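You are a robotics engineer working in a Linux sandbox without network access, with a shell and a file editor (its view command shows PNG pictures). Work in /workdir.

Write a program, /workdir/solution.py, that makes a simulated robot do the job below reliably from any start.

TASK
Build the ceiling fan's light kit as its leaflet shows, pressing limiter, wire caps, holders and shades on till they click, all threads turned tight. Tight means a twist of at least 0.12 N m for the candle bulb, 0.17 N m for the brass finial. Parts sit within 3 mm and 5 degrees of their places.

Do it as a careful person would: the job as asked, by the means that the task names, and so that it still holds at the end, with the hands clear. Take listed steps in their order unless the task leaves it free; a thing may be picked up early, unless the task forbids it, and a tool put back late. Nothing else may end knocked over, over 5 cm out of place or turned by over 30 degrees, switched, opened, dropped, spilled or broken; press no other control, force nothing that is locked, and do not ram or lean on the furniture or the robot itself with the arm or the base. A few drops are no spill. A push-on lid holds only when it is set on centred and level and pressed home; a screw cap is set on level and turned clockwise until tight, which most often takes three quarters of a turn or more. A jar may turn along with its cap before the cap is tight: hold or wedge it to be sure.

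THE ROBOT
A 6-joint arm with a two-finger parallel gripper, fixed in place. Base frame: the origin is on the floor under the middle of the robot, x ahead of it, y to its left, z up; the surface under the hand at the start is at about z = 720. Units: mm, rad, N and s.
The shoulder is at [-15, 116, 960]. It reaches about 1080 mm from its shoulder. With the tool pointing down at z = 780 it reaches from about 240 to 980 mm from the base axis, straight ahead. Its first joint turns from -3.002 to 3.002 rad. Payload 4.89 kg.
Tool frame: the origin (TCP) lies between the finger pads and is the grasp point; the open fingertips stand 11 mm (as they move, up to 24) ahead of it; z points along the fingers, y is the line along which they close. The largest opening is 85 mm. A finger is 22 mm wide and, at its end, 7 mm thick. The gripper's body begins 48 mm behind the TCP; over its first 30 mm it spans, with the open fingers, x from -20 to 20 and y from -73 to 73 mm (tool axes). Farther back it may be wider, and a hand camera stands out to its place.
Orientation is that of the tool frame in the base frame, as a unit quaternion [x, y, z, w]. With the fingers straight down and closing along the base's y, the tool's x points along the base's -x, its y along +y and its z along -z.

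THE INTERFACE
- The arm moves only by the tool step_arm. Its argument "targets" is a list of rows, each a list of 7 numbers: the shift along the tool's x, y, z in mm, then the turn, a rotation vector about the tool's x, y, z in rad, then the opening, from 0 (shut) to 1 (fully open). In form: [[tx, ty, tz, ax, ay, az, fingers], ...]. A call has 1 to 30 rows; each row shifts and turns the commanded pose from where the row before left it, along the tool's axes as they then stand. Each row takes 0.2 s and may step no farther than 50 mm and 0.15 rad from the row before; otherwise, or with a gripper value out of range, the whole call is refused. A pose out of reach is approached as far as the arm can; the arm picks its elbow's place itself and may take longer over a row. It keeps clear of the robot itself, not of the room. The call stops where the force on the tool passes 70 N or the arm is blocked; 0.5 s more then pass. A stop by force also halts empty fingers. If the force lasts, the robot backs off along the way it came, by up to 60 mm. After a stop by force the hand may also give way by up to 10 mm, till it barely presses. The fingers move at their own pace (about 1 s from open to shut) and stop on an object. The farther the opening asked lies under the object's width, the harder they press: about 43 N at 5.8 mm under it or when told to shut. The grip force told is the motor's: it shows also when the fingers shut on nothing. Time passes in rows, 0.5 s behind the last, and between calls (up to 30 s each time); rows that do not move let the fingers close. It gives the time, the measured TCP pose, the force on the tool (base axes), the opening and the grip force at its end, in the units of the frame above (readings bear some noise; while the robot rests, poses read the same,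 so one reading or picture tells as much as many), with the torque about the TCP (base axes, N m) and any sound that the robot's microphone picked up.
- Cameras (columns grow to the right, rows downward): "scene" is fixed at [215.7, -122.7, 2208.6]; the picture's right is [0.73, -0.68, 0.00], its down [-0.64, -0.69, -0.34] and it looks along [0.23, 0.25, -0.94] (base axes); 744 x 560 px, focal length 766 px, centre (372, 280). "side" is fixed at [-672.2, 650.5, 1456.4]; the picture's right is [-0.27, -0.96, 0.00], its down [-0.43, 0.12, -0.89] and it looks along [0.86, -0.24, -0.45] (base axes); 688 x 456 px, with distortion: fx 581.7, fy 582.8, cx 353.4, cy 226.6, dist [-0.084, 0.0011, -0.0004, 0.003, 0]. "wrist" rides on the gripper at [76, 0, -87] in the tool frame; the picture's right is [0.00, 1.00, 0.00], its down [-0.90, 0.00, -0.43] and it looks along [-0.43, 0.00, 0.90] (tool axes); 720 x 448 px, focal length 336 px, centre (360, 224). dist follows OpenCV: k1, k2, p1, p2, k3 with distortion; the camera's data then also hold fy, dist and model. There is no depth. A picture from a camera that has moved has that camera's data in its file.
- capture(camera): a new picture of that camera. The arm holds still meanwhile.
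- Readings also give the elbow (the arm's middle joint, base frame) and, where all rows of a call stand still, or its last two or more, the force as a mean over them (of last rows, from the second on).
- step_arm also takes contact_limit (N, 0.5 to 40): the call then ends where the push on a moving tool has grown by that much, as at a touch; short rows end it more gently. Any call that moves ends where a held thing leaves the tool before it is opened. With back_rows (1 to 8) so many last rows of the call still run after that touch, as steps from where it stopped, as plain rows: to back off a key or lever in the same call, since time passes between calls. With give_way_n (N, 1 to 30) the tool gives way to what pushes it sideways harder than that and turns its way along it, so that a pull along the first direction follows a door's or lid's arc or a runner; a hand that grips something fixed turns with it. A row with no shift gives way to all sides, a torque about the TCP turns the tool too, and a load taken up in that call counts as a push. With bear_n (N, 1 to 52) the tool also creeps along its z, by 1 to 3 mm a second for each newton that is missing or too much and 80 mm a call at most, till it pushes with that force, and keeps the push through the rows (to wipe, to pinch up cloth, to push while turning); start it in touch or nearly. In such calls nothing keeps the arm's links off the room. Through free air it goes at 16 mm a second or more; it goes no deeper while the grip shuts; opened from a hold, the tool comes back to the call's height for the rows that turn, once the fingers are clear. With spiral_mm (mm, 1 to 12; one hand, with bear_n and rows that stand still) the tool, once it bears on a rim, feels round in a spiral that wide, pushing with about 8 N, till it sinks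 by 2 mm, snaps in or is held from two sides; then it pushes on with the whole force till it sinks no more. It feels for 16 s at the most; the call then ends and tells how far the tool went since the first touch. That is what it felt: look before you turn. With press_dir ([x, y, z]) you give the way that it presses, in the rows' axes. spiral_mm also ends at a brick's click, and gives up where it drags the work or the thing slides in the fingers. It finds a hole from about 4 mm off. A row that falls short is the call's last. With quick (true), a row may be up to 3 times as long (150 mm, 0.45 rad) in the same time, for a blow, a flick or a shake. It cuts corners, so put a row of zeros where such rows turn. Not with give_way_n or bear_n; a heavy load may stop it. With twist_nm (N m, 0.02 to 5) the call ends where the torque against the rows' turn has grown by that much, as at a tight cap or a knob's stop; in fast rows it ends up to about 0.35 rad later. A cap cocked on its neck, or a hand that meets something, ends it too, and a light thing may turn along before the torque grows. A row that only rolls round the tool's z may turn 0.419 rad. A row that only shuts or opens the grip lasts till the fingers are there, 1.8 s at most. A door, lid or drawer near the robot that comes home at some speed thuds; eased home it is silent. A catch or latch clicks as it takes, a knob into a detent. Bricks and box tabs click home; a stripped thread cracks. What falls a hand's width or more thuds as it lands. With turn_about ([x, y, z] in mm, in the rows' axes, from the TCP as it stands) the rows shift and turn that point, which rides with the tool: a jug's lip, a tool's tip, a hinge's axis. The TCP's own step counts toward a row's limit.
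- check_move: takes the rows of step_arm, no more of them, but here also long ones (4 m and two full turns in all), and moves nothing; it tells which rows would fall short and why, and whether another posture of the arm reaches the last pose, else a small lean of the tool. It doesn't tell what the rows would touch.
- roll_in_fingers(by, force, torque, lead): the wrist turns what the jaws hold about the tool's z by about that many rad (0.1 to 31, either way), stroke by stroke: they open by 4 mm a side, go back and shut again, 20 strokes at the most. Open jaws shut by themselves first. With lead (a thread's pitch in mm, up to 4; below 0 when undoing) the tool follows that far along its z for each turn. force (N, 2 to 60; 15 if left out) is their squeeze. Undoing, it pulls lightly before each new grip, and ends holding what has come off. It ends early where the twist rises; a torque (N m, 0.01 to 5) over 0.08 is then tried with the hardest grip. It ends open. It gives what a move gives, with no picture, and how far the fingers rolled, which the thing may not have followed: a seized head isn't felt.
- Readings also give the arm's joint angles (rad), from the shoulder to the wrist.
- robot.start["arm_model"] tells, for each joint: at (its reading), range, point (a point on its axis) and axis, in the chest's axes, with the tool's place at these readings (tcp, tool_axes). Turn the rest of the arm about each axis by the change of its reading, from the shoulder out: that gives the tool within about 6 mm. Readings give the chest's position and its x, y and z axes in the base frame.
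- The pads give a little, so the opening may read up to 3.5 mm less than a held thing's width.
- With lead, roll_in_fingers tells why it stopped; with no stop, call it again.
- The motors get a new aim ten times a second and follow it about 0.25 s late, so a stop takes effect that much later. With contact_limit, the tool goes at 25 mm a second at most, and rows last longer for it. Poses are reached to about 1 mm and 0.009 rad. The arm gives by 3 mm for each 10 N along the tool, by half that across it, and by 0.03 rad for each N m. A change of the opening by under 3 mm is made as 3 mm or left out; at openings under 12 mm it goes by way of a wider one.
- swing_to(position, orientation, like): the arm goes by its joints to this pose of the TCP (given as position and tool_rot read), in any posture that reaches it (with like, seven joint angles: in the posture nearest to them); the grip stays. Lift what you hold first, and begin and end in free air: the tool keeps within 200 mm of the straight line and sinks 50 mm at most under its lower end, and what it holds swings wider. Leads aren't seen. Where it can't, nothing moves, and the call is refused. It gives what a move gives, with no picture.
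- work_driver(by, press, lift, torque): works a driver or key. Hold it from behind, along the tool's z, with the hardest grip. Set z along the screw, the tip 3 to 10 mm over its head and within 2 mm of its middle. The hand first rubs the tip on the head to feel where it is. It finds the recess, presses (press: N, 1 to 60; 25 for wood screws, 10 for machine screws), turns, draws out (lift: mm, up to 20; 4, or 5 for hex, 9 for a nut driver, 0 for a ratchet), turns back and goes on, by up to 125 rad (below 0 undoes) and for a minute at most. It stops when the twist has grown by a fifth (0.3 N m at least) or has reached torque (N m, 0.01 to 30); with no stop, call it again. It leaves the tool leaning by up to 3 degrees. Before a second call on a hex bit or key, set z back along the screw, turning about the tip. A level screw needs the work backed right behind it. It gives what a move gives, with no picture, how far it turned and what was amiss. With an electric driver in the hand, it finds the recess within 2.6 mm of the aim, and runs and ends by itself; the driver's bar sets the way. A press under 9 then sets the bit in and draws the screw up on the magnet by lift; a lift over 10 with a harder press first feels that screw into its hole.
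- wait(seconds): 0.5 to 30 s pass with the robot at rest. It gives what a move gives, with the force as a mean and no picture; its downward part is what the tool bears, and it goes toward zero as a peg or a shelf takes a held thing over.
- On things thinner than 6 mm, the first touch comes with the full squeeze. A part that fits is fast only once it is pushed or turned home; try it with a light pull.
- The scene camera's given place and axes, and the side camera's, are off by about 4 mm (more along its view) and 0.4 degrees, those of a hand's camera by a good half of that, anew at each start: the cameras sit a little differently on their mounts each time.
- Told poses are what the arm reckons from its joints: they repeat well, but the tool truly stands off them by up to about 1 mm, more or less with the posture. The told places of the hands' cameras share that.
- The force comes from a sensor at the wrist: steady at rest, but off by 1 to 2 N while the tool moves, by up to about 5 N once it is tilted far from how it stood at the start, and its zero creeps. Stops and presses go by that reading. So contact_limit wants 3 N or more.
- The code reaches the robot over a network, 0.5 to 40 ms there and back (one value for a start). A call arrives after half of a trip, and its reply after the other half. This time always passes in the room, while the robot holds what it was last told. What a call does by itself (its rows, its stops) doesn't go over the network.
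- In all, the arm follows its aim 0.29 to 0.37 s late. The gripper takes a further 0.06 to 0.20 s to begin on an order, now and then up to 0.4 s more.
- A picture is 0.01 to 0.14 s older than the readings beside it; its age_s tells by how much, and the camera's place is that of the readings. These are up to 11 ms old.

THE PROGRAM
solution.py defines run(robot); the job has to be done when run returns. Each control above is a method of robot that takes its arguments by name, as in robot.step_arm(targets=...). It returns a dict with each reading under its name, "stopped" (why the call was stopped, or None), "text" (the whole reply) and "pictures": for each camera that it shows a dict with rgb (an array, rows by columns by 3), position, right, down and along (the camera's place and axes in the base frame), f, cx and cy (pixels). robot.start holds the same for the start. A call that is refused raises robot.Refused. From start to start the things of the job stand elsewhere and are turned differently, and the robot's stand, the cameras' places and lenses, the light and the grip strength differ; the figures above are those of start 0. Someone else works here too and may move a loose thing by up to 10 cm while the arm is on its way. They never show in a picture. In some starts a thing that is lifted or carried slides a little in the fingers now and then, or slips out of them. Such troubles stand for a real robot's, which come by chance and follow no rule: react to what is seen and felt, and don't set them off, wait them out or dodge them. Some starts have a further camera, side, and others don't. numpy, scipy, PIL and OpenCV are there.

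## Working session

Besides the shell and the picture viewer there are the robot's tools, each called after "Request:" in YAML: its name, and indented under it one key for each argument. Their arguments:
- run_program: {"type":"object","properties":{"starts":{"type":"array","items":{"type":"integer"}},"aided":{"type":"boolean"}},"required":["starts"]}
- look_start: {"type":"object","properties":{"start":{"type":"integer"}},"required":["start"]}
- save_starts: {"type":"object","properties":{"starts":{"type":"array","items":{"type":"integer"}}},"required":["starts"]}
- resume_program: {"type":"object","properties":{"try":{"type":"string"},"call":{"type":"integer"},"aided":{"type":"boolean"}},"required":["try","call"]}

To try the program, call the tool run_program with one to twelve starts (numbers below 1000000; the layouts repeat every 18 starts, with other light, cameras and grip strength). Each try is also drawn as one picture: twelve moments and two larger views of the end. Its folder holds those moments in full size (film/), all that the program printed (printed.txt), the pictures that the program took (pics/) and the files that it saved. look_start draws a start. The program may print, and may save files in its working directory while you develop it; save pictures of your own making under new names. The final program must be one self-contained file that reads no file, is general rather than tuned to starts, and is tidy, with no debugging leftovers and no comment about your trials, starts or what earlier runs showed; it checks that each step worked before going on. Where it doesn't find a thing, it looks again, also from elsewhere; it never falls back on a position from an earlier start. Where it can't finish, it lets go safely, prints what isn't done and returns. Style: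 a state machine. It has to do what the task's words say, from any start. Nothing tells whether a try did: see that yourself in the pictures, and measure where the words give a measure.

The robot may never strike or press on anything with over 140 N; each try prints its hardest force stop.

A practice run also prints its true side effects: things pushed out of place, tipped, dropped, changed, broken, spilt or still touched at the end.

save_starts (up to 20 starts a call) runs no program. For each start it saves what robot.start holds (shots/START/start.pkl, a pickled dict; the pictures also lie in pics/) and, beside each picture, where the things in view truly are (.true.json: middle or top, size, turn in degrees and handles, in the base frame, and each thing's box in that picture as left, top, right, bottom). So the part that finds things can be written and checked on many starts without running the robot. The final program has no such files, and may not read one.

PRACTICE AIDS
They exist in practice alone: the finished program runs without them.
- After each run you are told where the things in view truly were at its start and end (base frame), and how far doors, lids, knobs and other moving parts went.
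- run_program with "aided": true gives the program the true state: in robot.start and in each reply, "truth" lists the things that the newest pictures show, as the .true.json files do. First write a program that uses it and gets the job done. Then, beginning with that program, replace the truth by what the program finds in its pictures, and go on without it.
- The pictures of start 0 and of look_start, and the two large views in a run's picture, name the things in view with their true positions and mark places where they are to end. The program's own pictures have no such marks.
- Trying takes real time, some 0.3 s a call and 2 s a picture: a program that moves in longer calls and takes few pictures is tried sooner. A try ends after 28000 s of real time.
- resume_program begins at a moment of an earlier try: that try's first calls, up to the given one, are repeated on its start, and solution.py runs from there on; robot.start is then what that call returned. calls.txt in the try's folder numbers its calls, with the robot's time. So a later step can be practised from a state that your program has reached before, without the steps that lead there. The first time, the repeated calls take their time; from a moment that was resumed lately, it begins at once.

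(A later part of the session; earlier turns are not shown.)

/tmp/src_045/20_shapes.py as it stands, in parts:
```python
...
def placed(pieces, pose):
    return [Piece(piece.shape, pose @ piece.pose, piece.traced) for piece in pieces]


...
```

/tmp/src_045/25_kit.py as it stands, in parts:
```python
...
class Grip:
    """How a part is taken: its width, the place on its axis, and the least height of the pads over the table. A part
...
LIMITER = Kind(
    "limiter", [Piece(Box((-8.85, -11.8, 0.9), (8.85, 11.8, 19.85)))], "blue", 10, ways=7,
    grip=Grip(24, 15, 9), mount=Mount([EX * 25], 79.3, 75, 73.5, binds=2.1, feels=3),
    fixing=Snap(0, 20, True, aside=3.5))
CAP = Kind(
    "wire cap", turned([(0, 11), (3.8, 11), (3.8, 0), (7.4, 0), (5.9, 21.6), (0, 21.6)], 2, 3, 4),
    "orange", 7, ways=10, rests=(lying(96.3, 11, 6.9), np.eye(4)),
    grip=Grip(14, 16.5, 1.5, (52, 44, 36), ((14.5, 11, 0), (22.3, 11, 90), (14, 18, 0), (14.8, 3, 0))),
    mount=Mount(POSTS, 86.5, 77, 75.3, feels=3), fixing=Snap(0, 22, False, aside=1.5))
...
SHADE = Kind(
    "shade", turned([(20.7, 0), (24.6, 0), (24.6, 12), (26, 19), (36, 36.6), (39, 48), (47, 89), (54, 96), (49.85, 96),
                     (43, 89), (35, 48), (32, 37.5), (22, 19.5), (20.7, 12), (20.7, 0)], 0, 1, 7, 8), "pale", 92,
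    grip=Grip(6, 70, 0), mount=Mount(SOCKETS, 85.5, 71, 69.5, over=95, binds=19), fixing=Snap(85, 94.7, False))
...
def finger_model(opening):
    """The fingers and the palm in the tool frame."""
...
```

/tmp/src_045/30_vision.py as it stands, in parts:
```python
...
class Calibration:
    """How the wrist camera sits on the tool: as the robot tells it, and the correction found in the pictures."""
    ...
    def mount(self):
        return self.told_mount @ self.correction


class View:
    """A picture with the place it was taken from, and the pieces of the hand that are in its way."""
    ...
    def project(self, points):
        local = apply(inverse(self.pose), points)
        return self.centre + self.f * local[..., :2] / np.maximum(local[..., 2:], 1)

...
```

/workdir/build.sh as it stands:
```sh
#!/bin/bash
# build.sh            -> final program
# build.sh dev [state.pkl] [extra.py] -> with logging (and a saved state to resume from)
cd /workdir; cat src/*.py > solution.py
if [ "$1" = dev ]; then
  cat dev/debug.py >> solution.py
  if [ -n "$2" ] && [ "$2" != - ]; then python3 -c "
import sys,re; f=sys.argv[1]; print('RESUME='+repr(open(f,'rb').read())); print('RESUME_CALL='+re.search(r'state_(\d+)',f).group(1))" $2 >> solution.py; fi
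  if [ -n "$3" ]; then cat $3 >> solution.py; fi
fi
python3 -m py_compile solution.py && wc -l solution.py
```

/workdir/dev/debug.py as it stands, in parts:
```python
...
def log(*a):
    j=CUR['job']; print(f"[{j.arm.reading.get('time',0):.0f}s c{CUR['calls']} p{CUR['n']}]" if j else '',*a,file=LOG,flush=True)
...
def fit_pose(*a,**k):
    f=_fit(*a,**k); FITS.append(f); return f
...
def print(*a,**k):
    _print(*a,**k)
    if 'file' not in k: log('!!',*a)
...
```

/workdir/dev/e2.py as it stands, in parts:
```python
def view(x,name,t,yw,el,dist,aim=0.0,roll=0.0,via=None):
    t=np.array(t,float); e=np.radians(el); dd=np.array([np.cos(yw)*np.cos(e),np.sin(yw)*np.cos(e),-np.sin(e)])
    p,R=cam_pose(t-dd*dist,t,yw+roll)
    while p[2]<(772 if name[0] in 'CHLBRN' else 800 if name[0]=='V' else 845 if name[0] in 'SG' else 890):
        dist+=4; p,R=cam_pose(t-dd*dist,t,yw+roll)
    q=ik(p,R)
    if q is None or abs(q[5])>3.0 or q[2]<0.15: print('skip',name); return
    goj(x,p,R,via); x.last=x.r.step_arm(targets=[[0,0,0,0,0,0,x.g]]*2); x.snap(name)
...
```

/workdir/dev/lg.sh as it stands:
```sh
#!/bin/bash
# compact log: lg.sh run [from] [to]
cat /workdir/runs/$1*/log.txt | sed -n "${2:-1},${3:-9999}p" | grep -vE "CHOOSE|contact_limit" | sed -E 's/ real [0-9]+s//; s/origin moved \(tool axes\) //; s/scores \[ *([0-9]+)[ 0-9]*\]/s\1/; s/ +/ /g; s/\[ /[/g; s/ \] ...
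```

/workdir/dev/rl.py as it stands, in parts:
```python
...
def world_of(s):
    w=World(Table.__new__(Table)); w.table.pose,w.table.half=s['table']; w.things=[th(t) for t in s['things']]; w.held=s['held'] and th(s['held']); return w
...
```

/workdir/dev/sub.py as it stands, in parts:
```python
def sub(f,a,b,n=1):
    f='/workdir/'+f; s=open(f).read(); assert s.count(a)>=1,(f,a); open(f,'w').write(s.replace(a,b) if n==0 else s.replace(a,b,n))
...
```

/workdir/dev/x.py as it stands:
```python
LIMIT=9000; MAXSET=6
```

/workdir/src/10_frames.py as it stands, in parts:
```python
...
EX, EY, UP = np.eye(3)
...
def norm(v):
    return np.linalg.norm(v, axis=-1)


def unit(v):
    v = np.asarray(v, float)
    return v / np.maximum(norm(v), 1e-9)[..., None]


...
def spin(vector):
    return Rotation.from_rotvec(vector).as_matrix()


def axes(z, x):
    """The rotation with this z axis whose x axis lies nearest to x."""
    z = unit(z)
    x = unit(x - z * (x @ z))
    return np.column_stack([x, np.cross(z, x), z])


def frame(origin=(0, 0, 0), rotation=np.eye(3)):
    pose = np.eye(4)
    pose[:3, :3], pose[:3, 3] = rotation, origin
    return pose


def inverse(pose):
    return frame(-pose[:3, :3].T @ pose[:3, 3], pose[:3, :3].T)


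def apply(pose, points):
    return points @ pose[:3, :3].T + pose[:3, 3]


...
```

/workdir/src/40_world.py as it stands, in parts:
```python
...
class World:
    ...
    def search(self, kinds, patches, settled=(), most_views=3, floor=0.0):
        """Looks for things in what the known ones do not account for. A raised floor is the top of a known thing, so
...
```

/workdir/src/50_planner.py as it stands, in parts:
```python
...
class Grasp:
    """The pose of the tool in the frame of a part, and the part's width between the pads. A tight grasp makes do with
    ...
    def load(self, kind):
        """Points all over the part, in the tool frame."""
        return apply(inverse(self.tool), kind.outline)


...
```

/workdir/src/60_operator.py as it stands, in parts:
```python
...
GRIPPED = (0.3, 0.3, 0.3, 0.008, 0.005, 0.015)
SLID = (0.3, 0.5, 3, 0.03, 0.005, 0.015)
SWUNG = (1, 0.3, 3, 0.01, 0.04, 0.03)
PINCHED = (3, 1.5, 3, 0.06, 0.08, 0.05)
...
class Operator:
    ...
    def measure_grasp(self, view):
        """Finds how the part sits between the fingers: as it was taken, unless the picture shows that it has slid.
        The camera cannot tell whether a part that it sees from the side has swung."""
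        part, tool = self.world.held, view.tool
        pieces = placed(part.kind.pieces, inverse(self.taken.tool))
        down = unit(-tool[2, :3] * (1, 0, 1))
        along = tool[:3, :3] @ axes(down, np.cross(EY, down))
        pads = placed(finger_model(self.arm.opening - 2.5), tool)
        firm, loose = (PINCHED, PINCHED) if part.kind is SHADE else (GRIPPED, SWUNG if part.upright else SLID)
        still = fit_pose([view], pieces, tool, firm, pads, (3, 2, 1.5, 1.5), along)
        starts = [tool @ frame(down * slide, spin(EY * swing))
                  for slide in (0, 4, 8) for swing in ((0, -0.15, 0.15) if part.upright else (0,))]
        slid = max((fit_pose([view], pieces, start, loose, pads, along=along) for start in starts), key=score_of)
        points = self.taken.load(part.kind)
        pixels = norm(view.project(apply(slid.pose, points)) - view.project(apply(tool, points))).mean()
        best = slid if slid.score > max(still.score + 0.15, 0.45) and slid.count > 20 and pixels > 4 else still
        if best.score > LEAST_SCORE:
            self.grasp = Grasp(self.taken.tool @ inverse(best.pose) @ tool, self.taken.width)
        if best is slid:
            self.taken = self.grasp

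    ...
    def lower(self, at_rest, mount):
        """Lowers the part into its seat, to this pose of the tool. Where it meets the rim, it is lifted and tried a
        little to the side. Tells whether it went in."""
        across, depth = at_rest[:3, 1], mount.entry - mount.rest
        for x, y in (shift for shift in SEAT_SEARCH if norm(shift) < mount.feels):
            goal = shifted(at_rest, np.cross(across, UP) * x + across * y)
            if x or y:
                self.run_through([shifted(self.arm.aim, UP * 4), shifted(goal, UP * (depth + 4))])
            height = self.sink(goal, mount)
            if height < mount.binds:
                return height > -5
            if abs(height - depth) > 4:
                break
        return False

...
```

```bash
cd /workdir && cat dev/rl.py | head -40; cat src/30_vision.py | sed -n 95,214p
```

```text
exec(open('/workdir/dev/dlib.py').read())
KN={k.name:k for k in SEARCH_ORDER}
def th(t):
    k=KN[t['kind']]; r=next((r for r in list(k.rests)+[IN_RACK] if np.allclose(r,t['rest'])),t['rest'])
    return Thing(k,t['place'],r,[th(p) for p in t['parts']],t.get('floor',0),t['seen'],t.get('lead',0),t['lost'])
def world_of(s):
    w=World(Table.__new__(Table)); w.table.pose,w.table.half=s['table']; w.things=[th(t) for t in s['things']]; w.held=s['held'] and th(s['held']); return w
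def pic(run,n):
    run=glob.glob(f'/workdir/runs/{run}*')[0]
    d=pickle.load(open(f'{run}/d/{n:03d}.pkl','rb')); s=d['state']; cal=Calibration(); vars(cal).update(s['cal'])
    p=dict(d['pic']); p['rgb']=cv2.imdecode(p['rgb'],-1); v=View(p,cal,d['opening']); w=world_of(s)
    g=s['grasp'] and Grasp(*s['grasp']); return v,w,g,d
def zoomed(v,items,centre,half=60,scale=4,screens=()):
    c=np.round(v.project(centre)).astype(int); x0,y0=np.clip(c-half,0,v.size-2*half)
    crop=(x0,y0,x0+2*half,y0+2*half)
    return overlay(v,items,scale,screens,crop)
class Trace:
    """The edges of a model that one view shows, as points and tangents in the model's frame."""

    def __init__(self, view, pieces, pose, screens=(), spacing=3.5):
        self.view = view
        points, tangents = [], []
        for piece in pieces:
            if piece.traced:
                eye = apply(inverse(pose @ piece.pose), view.eye)
                on_piece, along = piece.shape.edges(eye, spacing * norm(eye - piece.shape.centre) / view.f)
                points.append(apply(piece.pose, on_piece))
                tangents.append(along @ piece.pose[:3, :3].T)
        points, tangents = np.concatenate(points), np.concatenate(tangents)
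        seen = view.shows(apply(pose, points), placed(pieces, pose) + list(screens))
        self.points, self.tangents = points[seen], tangents[seen]

    def __len__(self):
        return len(self.points)

    def drawn(self, pose):
        """The pixels of the points and the normals of the edges there."""
        pixels = self.view.project(apply(pose, self.points))
        along = unit(self.view.project(apply(pose, self.points + 0.1 * self.tangents)) - pixels)
        return pixels, along[:, ::-1] * (-1, 1)

    def strengths(self, pixels, normals):
        """How clearly the picture has an edge with this normal, for some pixels to each point."""
        dx, dy = (self.view.sample(slope, pixels) * View.SLOPE_UNIT for slope in self.view.slopes)
        nx, ny = normals[:, None, None, 0], normals[:, None, None, 1]
        return norm(dx * nx + dy * ny) - 1.2 * norm(dy * nx - dx * ny)

    def match(self, pose, reach):
        """For each point: the offset along its normal to the likeliest edge, and the trust in that edge (0 to 1)."""
        pixels, normals = self.drawn(pose)
        steps = np.arange(-reach - 0.5, reach + 0.6, 0.5)
        across = pixels[:, None] + steps[:, None] * normals[:, None]
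        aside = normals[:, None, ::-1] * (1, -1)
        profile = sum(self.strengths(across + k * aside, normals) for k in (-1, 0, 1)) / 3
        before, here, after = profile[:, :-2], profile[:, 1:-1], profile[:, 2:]
        trust = np.where((here >= before) & (here > after) & (here > 0), here ** 2 / (here ** 2 + 0.025 ** 2), 0)
        offsets = steps[1:-1] + 0.25 * (before - after) / np.minimum(before - 2 * here + after, -1e-6)
        best = np.arange(len(pixels)), (trust / (1 + (offsets / (0.6 * reach)) ** 2)).argmax(1)
        return np.clip(offsets[best], -reach, reach), trust[best]

    def gradients(self, pose):
        """The points in the base frame, and how their offsets along the normals change as they move."""
        points, camera = apply(pose, self.points), self.view.pose
        local, normals = apply(inverse(camera), points), self.drawn(pose)[1]
        slope = np.column_stack([normals, -(normals * local[:, :2]).sum(1) / local[:, 2]]) * self.view.f / local[:, 2:]
        return points, slope @ camera[:3, :3].T

    def support(self, pose):
        """How many of the points lie on an edge of the picture."""
        offsets, trust = self.match(pose, 2.0)
        return (trust * np.exp(-(offsets / 0.9) ** 2)).sum()


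def robust_weights(offsets, trust, reach):
    return trust / (1 + (offsets / (0.25 * reach)) ** 2)


@dataclass(eq=False)
class Fit:
    """A measured pose, the share of its edge points that the pictures bear out, and how many points there were."""
    pose: np.ndarray
    score: float
    count: int


def score_of(fit):
    return fit.score


def fit_pose(views, pieces, pose, spread, screens=(), reaches=(6, 4, 2.5, 1.5), along=np.eye(3)):
    """Moves a model onto the edges in the views. The spread says how far the given pose may be off, in shifts
    and turns along the given axes."""
    basis = np.kron(np.eye(2), along)
    stiffness, guess, traces = basis @ np.diag(1 / np.square(spread)) @ basis.T, pose, []
    for stage, reach in enumerate(reaches):
        if stage in (0, len(reaches) - 2):
            traces = [trace for trace in (Trace(view, pieces, pose, screens) for view in views) if len(trace) > 3]
        if not traces:
            return Fit(pose, 0.0, 0)
        offsets, trust = np.concatenate([trace.match(pose, reach) for trace in traces], 1)
        points, slopes = np.concatenate([trace.gradients(pose) for trace in traces], 1)
        rows = np.hstack([slopes, np.cross(points - pose[:3, 3], slopes)])
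        pull, change = stiffness @ difference(pose, guess), np.zeros(6)
        for repeat in range(4):
            weights = robust_weights(offsets - rows @ change, trust, reach * (2 if repeat == 0 else 1))
            change = np.linalg.solve(rows.T * weights @ rows + stiffness, rows.T * weights @ offsets + pull)
        pose = nudged(pose, change)
    count = sum(map(len, traces))
    return Fit(pose, sum(trace.support(pose) for trace in traces) / count, count)


def calibrate(views, pieces, pose):
    """Finds the pose of a model together with the correction of the camera, from views all round it."""
    calibration = views[0].calibration
    stiffness = np.diag(1 / np.square([20, 20, 20, 0.003, 0.003, 0.2] + [5, 5, 8, 0.01, 0.01, 0.01] + [0.004]))
    for reach in (9, 7, 5, 4, 3, 2, 2, 1.5, 1.5):
        rows, matches = [], []
        for trace in filter(len, (Trace(view, pieces, pose) for view in views)):
            points, slopes = trace.gradients(pose)
            camera, (pixels, normals) = trace.view.pose, trace.drawn(pose)
            rows.append(np.column_stack([
                slopes, np.cross(points - pose[:3, 3], slopes),
                -slopes @ camera[:3, :3], -np.cross(points - camera[:3, 3], slopes) @ camera[:3, :3],
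                (normals * (pixels - trace.view.centre)).sum(1)]))
            matches.append(trace.match(pose, reach))
        rows, (offsets, trust) = np.concatenate(rows), np.concatenate(matches, 1)
        level = np.concatenate([np.zeros(3), np.cross(pose[:3, 2], UP)])
        pull = stiffness @ np.concatenate([level, difference(calibration.correction, np.eye(4)), [1 - calibration.zoom]])
        change = np.zeros(13)
        for repeat in range(4):
            weights = 0.1 * robust_weights(offsets - rows @ change, trust, reach * (2 if repeat == 0 else 1))
            change = np.linalg.solve(rows.T * weights @ rows + stiffness, rows.T * weights @ offsets + pull)
        pose = nudged(pose, change[:6])
        calibration.correction = calibration.correction @ frame(change[6:9], spin(change[9:12]))
        calibration.zoom *= 1 + change[12]
    return pose
```

```bash
cd /workdir && cat > dev/t48.py <<'E'
exec(open('/workdir/dev/rl.py').read())
import re
np.set_printoptions(precision=1,suppress=True,linewidth=200)
kinds=sys.argv[1].split(',')
for f in sorted(glob.glob('/workdir/runs/04[12568]_start*/log.txt')):
    run=f.split('/')[-2]; L=open(f).read().split('\n'); kind=st=''
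    for i,l in enumerate(L):
        m=re.search(r'\] (CARRY|INSERT|PARK|FETCH) ([a-z ]+?) real',l)
        if m: st,kind=m.groups()
        if 'in hand' in l and kind in kinds and st!='PARK':
            s=re.search(r'still ([\d.]+) slid ([\d.]+)',l); a,b=map(float,s.groups())
            if b-a<0.15 and a>0.34: continue
            n=int(re.search(r' p(\d+)\]',l).group(1))+1
            try:
                d=pickle.load(open(f'/workdir/runs/{run}/d/{n:03d}.pkl','rb'))
            except Exception: continue
            s=d['state']; cal=Calibration(); vars(cal).update(s['cal']); p=dict(d['pic']); p['rgb']=cv2.imdecode(p['rgb'],-1); view=View(p,cal,d['opening']); w=world_of(s)
            if not w.held: continue
            part,tool=w.held,view.tool; taken=Grasp(s['taken'] if not 'SLID' in l or np.allclose(d['before'],s['grasp'][0]) else d['before'],s['grasp'][1])
            pieces = placed(part.kind.pieces, inverse(taken.tool))
            down = unit(-tool[2, :3] * (1, 0, 1)); along = tool[:3, :3] @ axes(down, np.cross(EY, down))
            pads = placed(finger_model(d['opening'] - 2.5), tool)
            firm, loose = (PINCHED, PINCHED) if part.kind is SHADE else (GRIPPED, SWUNG if part.upright else SLID)
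            still = fit_pose([view], pieces, tool, firm, pads, (3, 2, 1.5, 1.5), along)
            starts = [tool @ frame(down * slide, spin(EY * swing)) for slide in (0, 4, 8) for swing in ((0, -0.15, 0.15) if part.upright else (0,))]
            slid = max((fit_pose([view], pieces, start, loose, pads, along=along) for start in starts), key=score_of)
            points = taken.load(part.kind)
            pixels = norm(view.project(apply(slid.pose, points)) - view.project(apply(tool, points))).mean()
            foot=apply(inverse(taken.tool),np.zeros(3)); mv=(apply(slid.pose,foot)-apply(tool,foot))@along
            fe=next((re.search(r'feel short (\S+)',x).group(1) for x in L[i:i+14] if 'feel short' in x),'')
            print(run,n,st,part.kind.name,'still %.2f slid %.2f n%d px %.1f'%(still.score,slid.score,slid.count,pixels),'foot moved',mv,'feel',fe)
E
python3 dev/t48.py "limiter,wire cap,finial" 2>&1 | cut -c1-150; grep -h -A8 "INSERT limiter" runs/04[568]*/log.txt | grep "feel short" | sed -E 's/.*short ([^ ]+).*/\1/' | tr '\n' ' '
```

```text
041_start18 20 CARRY limiter still 0.59 slid 0.76 n54 px 2.7 foot moved [-0.5 -0.   2.6] feel 8.9
041_start18 21 INSERT limiter still 0.37 slid 0.63 n59 px 3.1 foot moved [ 1.5 -0.1  1.1] feel 8.9
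041_start18 29 INSERT wire cap still 0.08 slid 0.14 n23 px 1.0 foot moved [-0.   0.   0.4] feel 7.1
041_start18 39 CARRY wire cap still 0.63 slid 0.82 n23 px 2.8 foot moved [ 0.  -0.1  1.1] feel 
041_start7 26 INSERT wire cap still 0.14 slid 0.18 n44 px 15.6 foot moved [-0.  -0.2  6.2] feel 6.5
041_start7 32 CARRY wire cap still 0.04 slid 0.79 n21 px 4.2 foot moved [-0.   0.2  1.7] feel 16.2
042_start11 49 INSERT wire cap still 0.20 slid 0.54 n15 px 2.0 foot moved [ 0.  -0.2  0.8] feel 17.4
042_start13 35 INSERT wire cap still 0.14 slid 0.70 n14 px 2.7 foot moved [-0.   0.2  1.1] feel 14.0
042_start14 22 CARRY limiter still 0.61 slid 0.82 n48 px 1.2 foot moved [-0.2 -0.1  0. ] feel 7.0
042_start14 23 INSERT limiter still 0.44 slid 0.73 n53 px 1.3 foot moved [ 1.3 -0.2 -1. ] feel 7.0
042_start16 31 CARRY wire cap still 0.28 slid 0.72 n11 px 2.1 foot moved [-0.  -0.  -0.9] feel 13.0
042_start16 32 INSERT wire cap still 0.27 slid 0.63 n10 px 2.2 foot moved [-0.  -0.  -0.9] feel 13.0
042_start23 19 INSERT limiter still 0.52 slid 0.72 n56 px 0.9 foot moved [ 0.7  0.2 -0.2] feel 7.4
045_start14 22 CARRY limiter still 0.61 slid 0.83 n51 px 0.8 foot moved [-0.7 -0.1  0.9] feel 7.1
045_start14 23 INSERT limiter still 0.54 slid 0.70 n50 px 0.9 foot moved [ 0.  -0.   0.3] feel 7.1
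045_start20 39 CARRY wire cap still 0.15 slid 0.79 n27 px 3.4 foot moved [-0.  -0.5  1.3] feel 15.2
045_start20 40 INSERT wire cap still 0.04 slid 0.66 n27 px 3.8 foot moved [-0.  -0.   1.5] feel 15.2
045_start21 27 CARRY wire cap still 0.66 slid 0.81 n21 px 1.5 foot moved [-0.  -0.6  0.3] feel 6.8
045_start25 25 CARRY wire cap still 0.02 slid 0.57 n25 px 3.9 foot moved [-0.   0.4  1.5] feel 17.3
045_start25 26 INSERT wire cap still 0.09 slid 0.18 n31 px 11.1 foot moved [0.  0.5 4.4] feel 17.3
046_start27 33 INSERT wire cap still 0.08 slid 0.20 n26 px 2.0 foot moved [-0.   0.3  0.8] feel 9.5
046_start28 22 CARRY limiter still 0.34 slid 0.74 n56 px 2.6 foot moved [0.1 0.2 2.5] feel 9.3
046_start28 23 INSERT limiter still 0.29 slid 0.72 n62 px 3.4 foot moved [1.  0.1 1.2] feel 9.3
046_start32 23 CARRY limiter still 0.61 slid 0.80 n53 px 1.0 foot moved [ 0.1  0.1 -0.2] feel 10.8
046_start32 24 INSERT limiter still 0.50 slid 0.72 n52 px 1.1 foot moved [ 0.6  0.1 -0.7] feel 10.8
048_start31 24 INSERT limiter still 0.53 slid 0.70 n49 px 0.5 foot moved [ 1.1 -0.1 -1.3] feel 7.3
048_start31 42 INSERT wire cap still 0.71 slid 0.87 n19 px 1.4 foot moved [-0.  -0.1  0.6] feel 14.0
048_start36 20 CARRY limiter still 0.38 slid 0.65 n57 px 3.3 foot moved [-0.8 -0.   3.4] feel 14.8
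048_start36 21 INSERT limiter still 0.24 slid 0.54 n66 px 3.6 foot moved [-0.7 -0.5  3.4] feel 14.8
048_start36 22 CARRY limiter still 0.42 slid 0.69 n57 px 3.2 foot moved [-0.9 -0.1  3.5] feel 14.8
048_start36 23 INSERT limiter still 0.28 slid 0.53 n58 px 3.9 foot moved [ 0.4 -0.2  2.6] feel 14.8
048_start36 24 CARRY limiter still 0.43 slid 0.64 n57 px 3.2 foot moved [-1.1  0.1  3.7] feel 14.7
048_start36 25 INSERT limiter still 0.37 slid 0.53 n57 px 3.4 foot moved [-0.2  0.   2.8] feel 14.7
048_start36 30 INSERT limiter still 0.17 slid 0.54 n58 px 4.9 foot moved [ 1.2 -0.2  2.2] feel 11.8
048_start36 31 INSERT limiter still 0.49 slid 0.67 n58 px 0.8 foot moved [-1.3 -0.1  1.1] feel 11.8
048_start38 40 CARRY wire cap still 0.42 slid 0.60 n17 px 1.8 foot moved [-0.  -0.   0.7] feel 13.9
048_start43 32 CARRY wire cap still 0.69 slid 0.89 n20 px 1.1 foot moved [0.  0.6 0.2] feel 7.2
7.1 7.6 7.7 7.2 7.5 8.7 7.3 7.3 7.8 9.3 7.4 12.1 12.4 10.7 7.4 10.8 7.3 7.9 7.3 7.9 7.3 7.7 7.4 14.8 14.7 14.8 14.8 14.7 14.5 11.8 7.8 7.7 7.4 
```

```bash
cd /workdir && python3 - <<'E'
import glob,re
for f in sorted(glob.glob('runs/04[12568]_start*/log.txt')):
    L=open(f).read().split('\n'); out=None
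    for i,l in enumerate(L):
        m=re.search(r'plan wire cap .* seat w 14 lean (\d+)',l)
        if m: out=[f[5:16],'lean',m.group(1)]; ph=0
        if out:
            if 'in hand' in l: s=re.search(r'still ([\d.]+) slid ([\d.]+)',l); out.append('(%s/%s)'%s.groups())
            if 'INSERT' in l: out.append('I')
            if 'feel short' in l: out.append(re.search(r'short (\S+)',l).group(1))
            if "'bear_n': 11" in l: out.append('b')
            if '!!' in l: out.append('!!')
            if 'SNAP' in l or 'SEARCH' in l or 'CHECK' in l: print(*out); out=None
E
```

```text
041_start10 lean 44 0.2 (0.75/0.80) I (0.73/0.80) 13.4 b 7.3
041_start10 lean 44 1.1 (0.78/0.78) I (0.63/0.69) 14.0 b 7.4
041_start12 lean 52 0.3 (0.89/0.92) I (0.94/0.96) 7.0
041_start12 lean 44 -0.5 (0.91/0.96) I (0.87/0.91) 7.1
041_start18 lean 36 0.5 (0.83/0.85) I (0.08/0.14) 7.1
041_start18 lean 36 0.1 (0.63/0.82) !!
041_start7/ lean 36 -0.6 (0.88/0.93) I (0.14/0.16) 6.5
041_start7/ lean 52 -0.5 (0.04/0.79) I (0.79/0.79) 16.2 b 8.6
041_start8/ lean 36 0.6 (0.84/0.85) I (0.82/0.85) 6.9
041_start8/ lean 44 0.1 (0.88/0.95) I (0.62/0.70) 13.3 b 7.9
041_start9/ lean 44 0.3 (0.94/0.95) I (0.96/0.96) 6.7
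041_start9/ lean 52 -0.2 (0.69/0.66) I (0.64/0.62) 7.2
042_start11 lean 44 0.9 (0.68/0.71) I (0.62/0.63) 12.5 b 7.2
042_start11 lean 52 0.3 (0.59/0.61) I (0.20/0.54) 17.4 b 7.9
042_start13 lean 52 -0.1 (0.65/0.75) I (0.14/0.70) 14.0 b 7.8
042_start13 lean 52 0.5 (0.65/0.64) I (0.59/0.68) 7.6
042_start14 lean 44
042_start14 lean 52 -0.3 (0.71/0.73) I (0.60/0.64) 7.6
042_start15 lean 52 0.5 (0.70/0.72) I (0.70/0.72) 6.8
042_start15 lean 44 -0.1 (0.93/0.94) I (0.64/0.73) 6.4
042_start16 lean 44 -0.2 (0.28/0.72) I (0.27/0.63) 13.0 b 7.0
042_start17 lean 44 0.5 (0.98/0.98) I (0.84/0.86) 13.8 b 7.6
042_start17 lean 52 1.6 (0.90/0.95) I (0.86/0.82) 7.4
042_start19 lean 36 0.3 (0.71/0.82) I (0.73/0.77) 7.4
042_start19 lean 36 -0.3 (0.67/0.79) I (0.50/0.56) 7.4
042_start23 lean 52 1.1 (0.80/0.80) I (0.86/0.86) 7.3
042_start23 lean 44 0.4 (0.90/0.91) I (0.68/0.66) 7.3
045_start14 lean 44 1.2 (0.74/0.77) I (0.88/0.89) 7.3
045_start14 lean 52 0.9 (0.74/0.82) I (0.55/0.64) 13.0 b 6.7
045_start16 lean 44 0.4 (0.73/0.77) I (0.56/0.55) 7.7
045_start16 lean 52 0.6 (0.57/0.65) I (0.59/0.65) 16.2 b 7.8
045_start20 lean 52 0.5 (0.81/0.89) I (0.78/0.84) 7.4
045_start20 lean 36 0.1 (0.15/0.79) I (0.04/0.66) 15.2 b 8.5
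045_start21 lean 44 1.0 (0.66/0.81) I (0.81/0.91) 6.8
045_start21 lean 44 0.4 (0.90/0.92) I (0.52/0.65) 6.9
045_start22 lean 44 0.7 (0.92/0.93) I (0.89/0.90) 7.0
045_start22 lean 44 0.3 (0.96/0.97) I (0.72/0.73) 6.9
045_start24 lean 44 -0.4 (0.96/0.98) I (0.94/0.96) 6.7
045_start24 lean 52 0.3 (0.91/0.89) I (0.84/0.87) 7.2
045_start25 lean 36 -0.7 (0.02/0.57) I (0.09/0.18) 17.3 b 10.3
045_start25 lean 52 0.3 (0.65/0.70) I (0.68/0.65) 13.8 b 6.3
045_start26 lean 36 0.8 (0.82/0.82) I (0.80/0.81) 6.6
045_start26 lean 36 0.7 (0.79/0.81) I (0.85/0.85) 6.7
046_start27 lean 36 -0.1 (0.67/0.69) I (0.08/0.20) 9.5
046_start27 lean 44 -0.2 (0.92/0.92) I (0.67/0.66) 14.9 b 7.3
046_start28 lean 44 -0.2 (0.71/0.77) I (0.73/0.79) 7.2
046_start28 lean 52 0.6 (0.64/0.64) I (0.57/0.59) 8.0
046_start29 lean 52 0.6 (0.94/0.94) I (0.90/0.90) 6.6
046_start29 lean 36 1.1 (0.76/0.77) I (0.53/0.64) 7.1
046_start30 lean 44 0.3 (0.40/0.50) I (0.39/0.46) 17.2 b 17.7 b 13.4 b 7.7
046_start30 lean 44 0.3 (0.65/0.68) I (0.64/0.64) 16.1 b 8.2
046_start31 lean 44 0.4 (0.75/0.81) I (0.89/0.92) 7.5
046_start31 lean 44 0.2 (0.93/0.94) I (0.84/0.87) 6.9
046_start32 lean 44 0.2 (0.91/0.97) I (0.94/0.96) 6.5
046_start32 lean 52 0.4 (0.88/0.89) I (0.83/0.82) 7.1
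046_start33 lean 52 -0.3 (0.54/0.62) I (0.55/0.61) 7.5
046_start33 lean 44 0.4 (0.85/0.88) I (0.69/0.68) 6.8
046_start35 lean 44 -0.1 (0.96/0.97) I (0.78/0.81) 7.1
046_start35 lean 44 0.4 (0.96/0.96) I (0.71/0.72) 7.3
048_start28 lean 36 -0.4 (0.72/0.53) I (0.65/0.53) 13.4 b !!
048_start28 lean 52 0.7 (0.76/0.77) I (0.70/0.65) 7.0
048_start31 lean 36 0.3 (0.63/0.68) I (0.56/0.62) 6.9
048_start31 lean 44 0.2 (0.84/0.94) I (0.71/0.87) 14.0 b 7.6
048_start34 lean 44 0.2 (0.89/0.89) I (0.88/0.88) 7.3
048_start34 lean 52 0.2 (0.90/0.90) I (0.88/0.88) 7.3
048_start35 lean 44 -0.5 (0.79/0.84) I (0.82/0.85) 13.7 b 7.1
048_start35 lean 44 -0.7 (0.94/0.94) I (0.67/0.66) 7.1
048_start36 lean 52 0.0 (0.67/0.66) I (0.66/0.66) 13.1 b 7.2
048_start36 lean 52 0.3 !!
048_start36 lean 44 0.7 (0.88/0.88) I (0.67/0.73) 7.1
048_start37 lean 36 0.2 !!
048_start37 lean 36 -0.0 (0.61/0.74) I (0.63/0.73) 6.8
048_start38 lean 52 1.0 (0.42/0.60) I (0.69/0.75) 13.9 b 7.4
048_start38 lean 36 0.1 (0.74/0.57) I (0.75/0.57) 13.8 b 7.8
048_start43 lean 36 0.0 (0.79/0.84) I (0.79/0.83) 7.0
048_start43 lean 44 0.3 (0.69/0.89) I (0.55/0.64) 7.2
```

```bash
cd /workdir && W=150 dev/lg.sh 048_start36 | grep -v "other " | sed -n '/FETCH limiter/,/FETCH wire/p' | grep -vE "saw fitter" | cut -c1-130 | head -90; grep -h "plan limiter" runs/04[568]*/log.txt | sed -E 's/.*\] +(seat|handy)/\1/' | sort | uniq -c
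```

```text
c52 p17 FETCH limiter
c55 p18 saw limiter [0.8 -0.1 0.6 0 0.2 0.8] score 0.64 n77 
c58 p19 saw limiter [0.2 -0.3 0.1 0. 0. -0.3] score 0.69 n84 
c61 p19 feel short 0.4 F [0.2, 0.4, 0.8]
c64 p19 CARRY limiter
c67 p19 in hand: [0.7 0.2 0.3 -0.2 0.2 0.1] still 0.38 slid 0.65 76 
c70 p20 INSERT limiter
c71 p20 in hand: [0. 0. 0. 0. 0. 0.] still 0.24 slid 0.54 57 
c74 p21 feel short 14.8 F [-1.3, 0.4, 0.5]
c75 p21 {'bear_n': 11} [526.3, 295.5, 836.5] F [-3.9, -0.8, 10.9] o 24.2 
c79 p21 feel short 14.7 F [-0.2, -0.2, -0.1]
c80 p21 {'bear_n': 11} [525.1, 297.1, 836.4] F [-3.8, -2.5, 13.1] o 24.2 
c84 p21 feel short 10.2 F [-0.2, 0.3, 0.6]
c85 p21 {'bear_n': 11} [527.9, 294.5, 831.7] F [-2.3, -0.3, 10.5] o 24.2 
c89 p21 feel short 14.1 F [0.1, -0.3, 1.0]
c90 p21 {'bear_n': 11} [526.4, 294.3, 831.8] F [0.8, -1.5, 10.2] o 24.2 
c93 p21 feel short 10.4 F [2.7, 1.4, -0.3]
c94 p21 {'bear_n': 11} [526.5, 294.4, 831.8] F [1.0, -0.8, 11.4] o 24.2 
c98 p21 feel short 14.4 F [-0.1, -0.6, -0.4]
c99 p21 {'bear_n': 11} [527.4, 295.2, 831.7] F [-3.3, -5.8, 9.7] o 24.2 
c102 p21 feel short 10.2 F [-0.6, -5.8, 1.4]
c103 p21 {'bear_n': 11} [527.2, 295.2, 831.7] F [-2.8, -6.7, 10.8] o 24.2 
c104 p21 !! limiter: it does not go into its seat
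c104 p21 RECOVER limiter
c106 p21 CARRY limiter
c108 p21 in hand: [0 0. 0. 0 0 0.] still 0.42 slid 0.69 76 
c111 p22 INSERT limiter
c112 p22 in hand: [0. 0. 0. 0. 0. 0.] still 0.28 slid 0.53 63 
c115 p23 feel short 14.8 F [-0.5, -0.3, 0.2]
c116 p23 {'bear_n': 11} [526.2, 296.0, 836.4] F [-2.7, -1.4, 10.6] o 24.2 
c120 p23 feel short 14.8 F [-0.9, -0.4, 0.3]
c121 p23 {'bear_n': 11} [524.4, 297.8, 836.5] F [-3.6, -1.9, 11.1] o 24.2 
c125 p23 feel short 10.1 F [-0.9, 0.5, 0.9]
c126 p23 {'bear_n': 11} [527.4, 294.4, 831.6] F [-4.0, 1.8, 10.7] o 24.2 
c130 p23 feel short 14.7 F [0.0, 0.0, 0.1]
c131 p23 {'bear_n': 11} [524.9, 294.8, 836.3] F [-2.2, 0.0, 9.9] o 24.2 
c135 p23 feel short 14.3 F [0.2, -1.5, -0.3]
c136 p23 {'bear_n': 11} [527.1, 295.9, 835.3] F [-4.9, -4.3, 11.0] o 24.2 
c137 p23 !! limiter: it does not go into its seat
c137 p23 RECOVER limiter
c139 p23 CARRY limiter
c141 p23 in hand: [0 0.1 0. 0 0. 0.1] still 0.43 slid 0.64 76 
c144 p24 INSERT limiter
c145 p24 in hand: [-0.2 -0.3 -0.1 0.2 0 -0.5] still 0.37 slid 0.53 75 
c148 p25 feel short 14.7 F [-0.4, 0.0, 0.5]
c149 p25 {'bear_n': 11} [526.8, 296.8, 836.3] F [-1.1, -0.7, 10.2] o 24.2 
c153 p25 feel short 14.5 F [0.0, -0.8, 0.0]
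c154 p25 {'bear_n': 11} [524.7, 297.7, 836.1] F [-3.2, -2.7, 12.6] o 24.2 
c158 p25 feel short 13.7 F [-0.4, 0.2, 0.2]
c159 p25 {'bear_n': 11} [527.6, 294.5, 831.6] F [-5.2, 1.3, 9.6] o 24.2 
c162 p25 feel short 10.0 F [-0.8, -0.2, 0.4]
c163 p25 {'bear_n': 11} [527.7, 294.5, 831.6] F [-3.1, -0.6, 9.6] o 24.2 
c167 p25 feel short 14.5 F [-0.1, -0.3, 0.1]
c168 p25 {'bear_n': 11} [526.0, 294.2, 831.5] F [0.5, -0.8, 11.2] o 24.2 
c171 p25 feel short 10.1 F [3.2, 1.7, 0.1]
c172 p25 {'bear_n': 11} [526.3, 293.9, 831.5] F [0.2, 1.0, 12.7] o 24.2 
c176 p25 feel short 12.4 F [-0.2, -2.7, -1.5]
c177 p25 {'bear_n': 11} [526.8, 295.8, 831.6] F [-2.0, -5.1, 11.3] o 24.2 
c178 p25 !! limiter: it does not go into its seat
c178 p25 RECOVER limiter
c180 p25 CARRY limiter
c180 p25 PARK limiter
c183 p25 in hand: [0. 0. 0. 0. 0. 0.] still 0.30 slid 0.78 71 
c187 p26 feel short 4.4 F [0.2, -0.1, 0.9]
c190 p26 plan limiter [819.8 -34.6 731.] seat w 24 lean 0
c190 p26 FETCH limiter
c192 p27 saw limiter [0.1 1.5 0. -0.1 0. 0.7] score 0.71 n77 
c195 p28 saw limiter [0 0. -0.4 0 -0.1 -0.6] score 0.69 n84 
c198 p28 feel short 0.4 F [-0.6, -0.3, 0.1]
c201 p28 CARRY limiter
c204 p28 in hand: [-0.1 0.2 0 -0.2 0 0.4] still 0.63 slid 0.66 53 
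c207 p29 INSERT limiter
c208 p29 in hand: [1. -0.2 2.4 0.2 2.3 -0.2] still 0.24 slid 0.54 55 SLID 
c210 p30 in hand: [-0.2 -0.1 0. 0.1 -0.1 -0.2] still 0.49 slid 0.67 57 
c213 p31 feel short 11.8 F [0.8, -1.6, 0.3]
c214 p31 {'bear_n': 11} [527.0, 294.3, 831.8] F [0.9, -2.8, 9.7] o 24.2 
c217 p31 feel short 8.3 F [2.1, -2.6, 0.2]
c218 p31 {'bear_n': 24} [527.1, 294.3, 830.5] F [-3.8, -4.6, 22.9] o 24.2 heard: snap
c222 p31 CHECK limiter
c226 p32 part off home [-0.1 0 0.] tilt 0.4 2 0.74 51 
c226 p32 plan wire cap [440.7 190.1 727.7] handy w 22 lean 0
c226 p32 FETCH wire cap
      1 handy w 18 lean 14
      2 handy w 18 lean 27
      2 handy w 18 lean 39
      4 handy w 24 lean 14
     25 seat w 24 lean 0
```

```bash
cd /workdir && cp -r src /tmp/src_048 && cat dev/sub.py dev/t47.py && cat dev/t46.py | head -50
```

```text
def sub(f,a,b,n=1):
    f='/workdir/'+f; s=open(f).read(); assert s.count(a)>=1,(f,a); open(f,'w').write(s.replace(a,b) if n==0 else s.replace(a,b,n))
def between(f,a,b,new):
    f='/workdir/'+f; s=open(f).read(); i=s.index(a); j=s.index(b,i+1) if b else len(s); open(f,'w').write(s[:i]+new+s[j:])
# dry runs on jittered layouts
exec(open('/workdir/dev/t46.py').read().split("for s in map")[0])
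for seed in range(*map(int,sys.argv[1:3])):
    rng=np.random.default_rng(seed); s=rng.choice(sorted(L)); w=world_of(L[s])
    for t in w.things:
        if t.kind.grip and t.rest is not IN_RACK:
            old=t.place; R=max(norm(t.middle[:2]-SHOULDER[:2]),1020)
            for _ in range(30):
                t.place=shifted(old@yawed(rng.normal()*0.5),heading(rng.uniform(0,7))*rng.uniform(0,40)); pts=skin(t.pieces,4)
                if distances(w.screens(t),pts,80).min()>14 and w.table.inset(pts).min()>10 and norm(t.middle[:2]-SHOULDER[:2])<R: break
            else: t.place=old
    dry(w,f'{seed}/{s}')
exec(open('/workdir/dev/t9.py').read().split("if __name__")[0])
_p=Planner.path
def path(self,goal,opening,load=()):
    r=_p(self,goal,opening,load)
    if r is None:
        print('NOPATH',self.start[:3,3],self.joints,'->',goal[:3,3],solve_arm([goal])[:2],self.room([self.start],opening,load),self.room([goal],opening,load),len(load))
        _r=Planner.room
        def room(s,tools,*a):
            j,ok,_,_=solve_arm(tools); print('   ',len(tools),'bad',np.nonzero(~ok)[0][:3],j[~ok][:1],[round(_r(s,[t],*a)) for t in np.array(tools)[ok] if _r(s,[t],*a)<0]); return _r(s,tools,*a)
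        Planner.room=room; _p(self,goal,opening,load); Planner.room=_r
    return r
Planner.path=path
for s in map(int,sys.argv[1:]): dry(world_of(L[s]),s)
```

```bash
cd /workdir && cat dev/t9.py && python3 - <<'E'
exec(open('/workdir/dev/sub.py').read())
sub('src/25_kit.py','Grip(14, 16.5, 1.5, (52, 44, 36)','Grip(14, 14, 1.5, (52, 44, 36)')
sub('src/60_operator.py','''        best = slid if slid.score > max(still.score + 0.15, 0.45) and slid.count > 20 and pixels > 4 else still
''','''        moved = pixels > (2.4 if part.kind in (LIMITER, CAP) else 4)
        best = slid if moved and slid.score > max(still.score + 0.15, 0.45) and slid.count > 20 else still
''')
sub('src/60_operator.py','''        across, depth = at_rest[:3, 1], mount.entry - mount.rest
''','''        across, depth, rim = at_rest[:3, 1], mount.entry - mount.rest, 0.0
''')
sub('src/60_operator.py','''            if height < mount.binds:
                return height > -5
            if abs(height - depth) > 4:
                break
''','''            if height < max(mount.binds, rim - 0.85 * depth):
                return height > -5
            if abs(height - depth) > 4:
                break
            rim = max(rim, height)
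''')
E
./build.sh dev - dev/x.py
```

```text
# offline dry run of the planner: t9.py "code" layouts...
exec(open('/workdir/dev/rl.py').read())
L=pickle.load(open('/workdir/dev/layouts.pkl','rb'))
def dry(W,s):
    pose=frame((400,350,1050),pointing_down(np.pi)); log=[]; T0=time.time()
    def go(P,goal,*a):
        if P.path(goal,*a) is None: log.append('NOPATH')
    for kind in BUILD_ORDER:
        F=W.fitter
        for place in sorted(kind.mount.places,key=lambda p:-norm(apply(F.place,p)[:2])):
            for attempt in range(7):
                stage='plan'
                try:
                    th,g,goal=next_move(W,pose,kind,place); k=th.kind
                    P=Planner(W,pose,th); tool=P.pick_pose(th,g); r1=P.room_to_take(tool,g,k); stage='to pick'
                    go(Planner(W,pose),P.way_out(tool,-tool[:3,2]*LEAD_IN)[-1],85); pose=P.way_out(tool,UP*25,g.load(k))[-1]; W.things.remove(th); P=Planner(W,pose)
                    stage='carry'
                    if goal=='seat':
                        t2=F.place@P.seating(kind,g,place)@g.tool; r2=P.access(t2,g,kind,UP*kind.mount.clear)
                        go(P,P.way_out(t2,UP*kind.mount.clear,g.load(kind))[-1],g.width,g.load(kind)); pose=P.way_out(t2,-t2[:3,2]*LEAD_IN)[-1]; stage='fix'
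                        F.parts.append(Thing(kind,frame(place+UP*kind.mount.home))); fx=kind.fixing
                        if isinstance(fx,Snap) and not fx.held: pose=Planner(W,pose).hover(P.from_above(apply(F.place,place+UP*(kind.mount.rest+fx.top)),fx.opening,fx.opening))
                        if isinstance(fx,Thread): pose=Planner(W,pose).hover(P.from_above(apply(F.place,place+UP*(kind.mount.rest+fx.tips)),g.opening,g.width,2.0))
                        if min(r1,r2)<1.5: log.append(f'{kind.name[-4:]}({r1:.0f},{r2:.0f})')
                        break
                    new=P.parking(th,replace(g,tight=False),goal=='handy') or P.parking(th,g,False); t2=new.pose@g.tool; go(P,P.way_out(t2,UP*25,g.load(k))[-1],g.width,g.load(k)); pose=P.way_out(t2,-t2[:3,2]*LEAD_IN)[-1]
                    W.things.append(new); log.append(f'{goal[0]}-{k.name[-4:]}')
                except Setback as e:
                    log.append(f'SETBACK {kind.name} {stage} {e}'); break
            else: log.append('LOOP '+kind.name)
    print(s,round(time.time()-T0),*log,flush=True)
if __name__=='__main__':
    exec(sys.argv[1])
    for s in map(int,sys.argv[2:]):
        if s in L: dry(world_of(L[s]),s)
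2265 solution.py
```

```bash
cd /workdir && cat dev/dlib.py | head -12; for p in 16.5 14; do echo place $p; python3 dev/t9.py "BUILD_ORDER=(LIMITER,CAP); CAP.grip.place=$p
_n=next_move
def next_move(*a):
    r=_n(*a)
    if r[0].kind is CAP and r[2]=='seat': print('L%d'%round(angle_between((r[0].pose@r[1].tool)[:3,2],-UP)/DEG),end=' ')
    return r" $(seq 0 17) | tr '\n' '|' ; echo; done
```

```text
import pickle,glob,sys,time,os
for f in sorted(glob.glob('/workdir/src/[1-9]*.py')): exec(compile(open(f).read(),f,'exec'))
def load(s,run='023'):
    d=pickle.load(open(f'/workdir/runs/{run}_start{s}/survey.pkl','rb')); cal=Calibration()
    for p in d['pics']: cal.told_mounts.append(inverse(p['tool'])@camera_pose(p))
    V=[View(p,cal,p['opening']) for p in d['pics']]
    for v,p in zip(V,d['pics']): v.tag=p['tag']
    T={(t['name'],tuple(t['centre'])):t for p in d['pics'] for t in p['truth']}
    return d,V,list(T.values())
def overlay(view,items,scale=2,screens=(),crop=None):
    im=cv2.resize(view.rgb[...,::-1],None,fx=scale,fy=scale,interpolation=cv2.INTER_CUBIC)
    for pieces,pose in items:
place 16.5
L36 L36 0 2 h- cap h- cap|L36 L36 1 2 h-iter|L52 L44 2 2 h- cap|L44 L44 3 3 h- cap h- cap|L36 L44 4 3 h- cap h- cap|L36 L36 5 3 h- cap h- cap  cap(6,1)|L44 L36 6 2 h-iter h- cap|L36 L44 7 2|L44 L36 8 3 h- cap|L44 L52 9 4 h-iter h- cap h- cap|L36 L44 11 3 h- cap h- cap|L36 L44 12 2 h- cap h- cap|L36 L52 13 4 h-iter h- cap h- cap|L44 L52 14 2 h-iter|L52 L36 15 2 h- cap|L44 L52 16 3 h- cap h- cap|L44 L52 17 4 h- cap h- cap|
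place 14
L44 L44 0 2 h- cap  cap(5,0) h- cap  cap(5,0)|L36 L36 1 2 h-iter  cap(6,0)  cap(6,0)|L44 L44 2 2  cap(6,0) h- cap  cap(6,0)|L44 L44 3 3 h- cap  cap(6,0) h- cap  cap(6,0)|L36 L44 4 3 h- cap  cap(6,0) h- cap  cap(6,0)|L36 L36 5 3 h- cap  cap(6,0) h- cap  cap(6,0)|L44 L36 6 2 h-iter  cap(6,0) h- cap  cap(6,0)|L36 L44 7 2  cap(6,0)  cap(6,0)|L44 L36 8 2  cap(4,0) h- cap  cap(6,0)|L44 L52 9 4 h-iter h- cap  cap(6,0) h- cap  cap(6,0)|L36 L44 11 3 h- cap  cap(6,0) h- cap  cap(6,0)|L36 L44 12 2 h- cap  cap(6,0) h- cap  cap(6,0)|L44 L52 13 4 h-iter h- cap  cap(6,0) h- cap  cap(6,0)|L44 L52 14 2 h-iter  cap(6,0)  cap(6,0)|L52 L36 15 2  cap(6,0) h- cap  cap(6,0)|L44 L52 16 3 h- cap  cap(6,0) h- cap  cap(6,0)|L44 L52 17 4 h- cap  cap(6,0) h- cap  cap(6,0)|
```

```bash
cd /workdir && sed -i 's/Grip(14, 14, 1.5/Grip(14, 15, 1.5/' src/25_kit.py && python3 dev/t9.py "BUILD_ORDER=(LIMITER,CAP)" $(seq 0 17) | tr '\n' '|' ; ./build.sh dev - dev/x.py
```

```text
0 2 h- cap  cap(6,1) h- cap  cap(6,1)|1 2 h-iter  cap(6,1)  cap(6,1)|2 2  cap(6,1) h- cap  cap(6,1)|3 3 h- cap  cap(6,1) h- cap  cap(6,1)|4 3 h- cap  cap(6,1) h- cap  cap(6,1)|5 3 h- cap  cap(6,1) h- cap  cap(6,1)|6 2 h-iter  cap(6,1) h- cap  cap(6,1)|7 2  cap(6,1)  cap(6,1)|8 3  cap(3,1) h- cap  cap(6,1)|9 4 h-iter h- cap  cap(6,1) h- cap  cap(6,1)|11 3 h- cap  cap(6,1) h- cap  cap(6,1)|12 2 h- cap  cap(6,1) h- cap  cap(6,1)|13 3 h-iter h- cap  cap(6,1) h- cap  cap(6,1)|14 2 h-iter  cap(6,1)  cap(6,1)|15 2  cap(6,1) h- cap  cap(6,1)|16 3 h- cap  cap(6,1) h- cap  cap(6,1)|17 4 h- cap  cap(6,1) h- cap  cap(6,1)|2265 solution.py
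```

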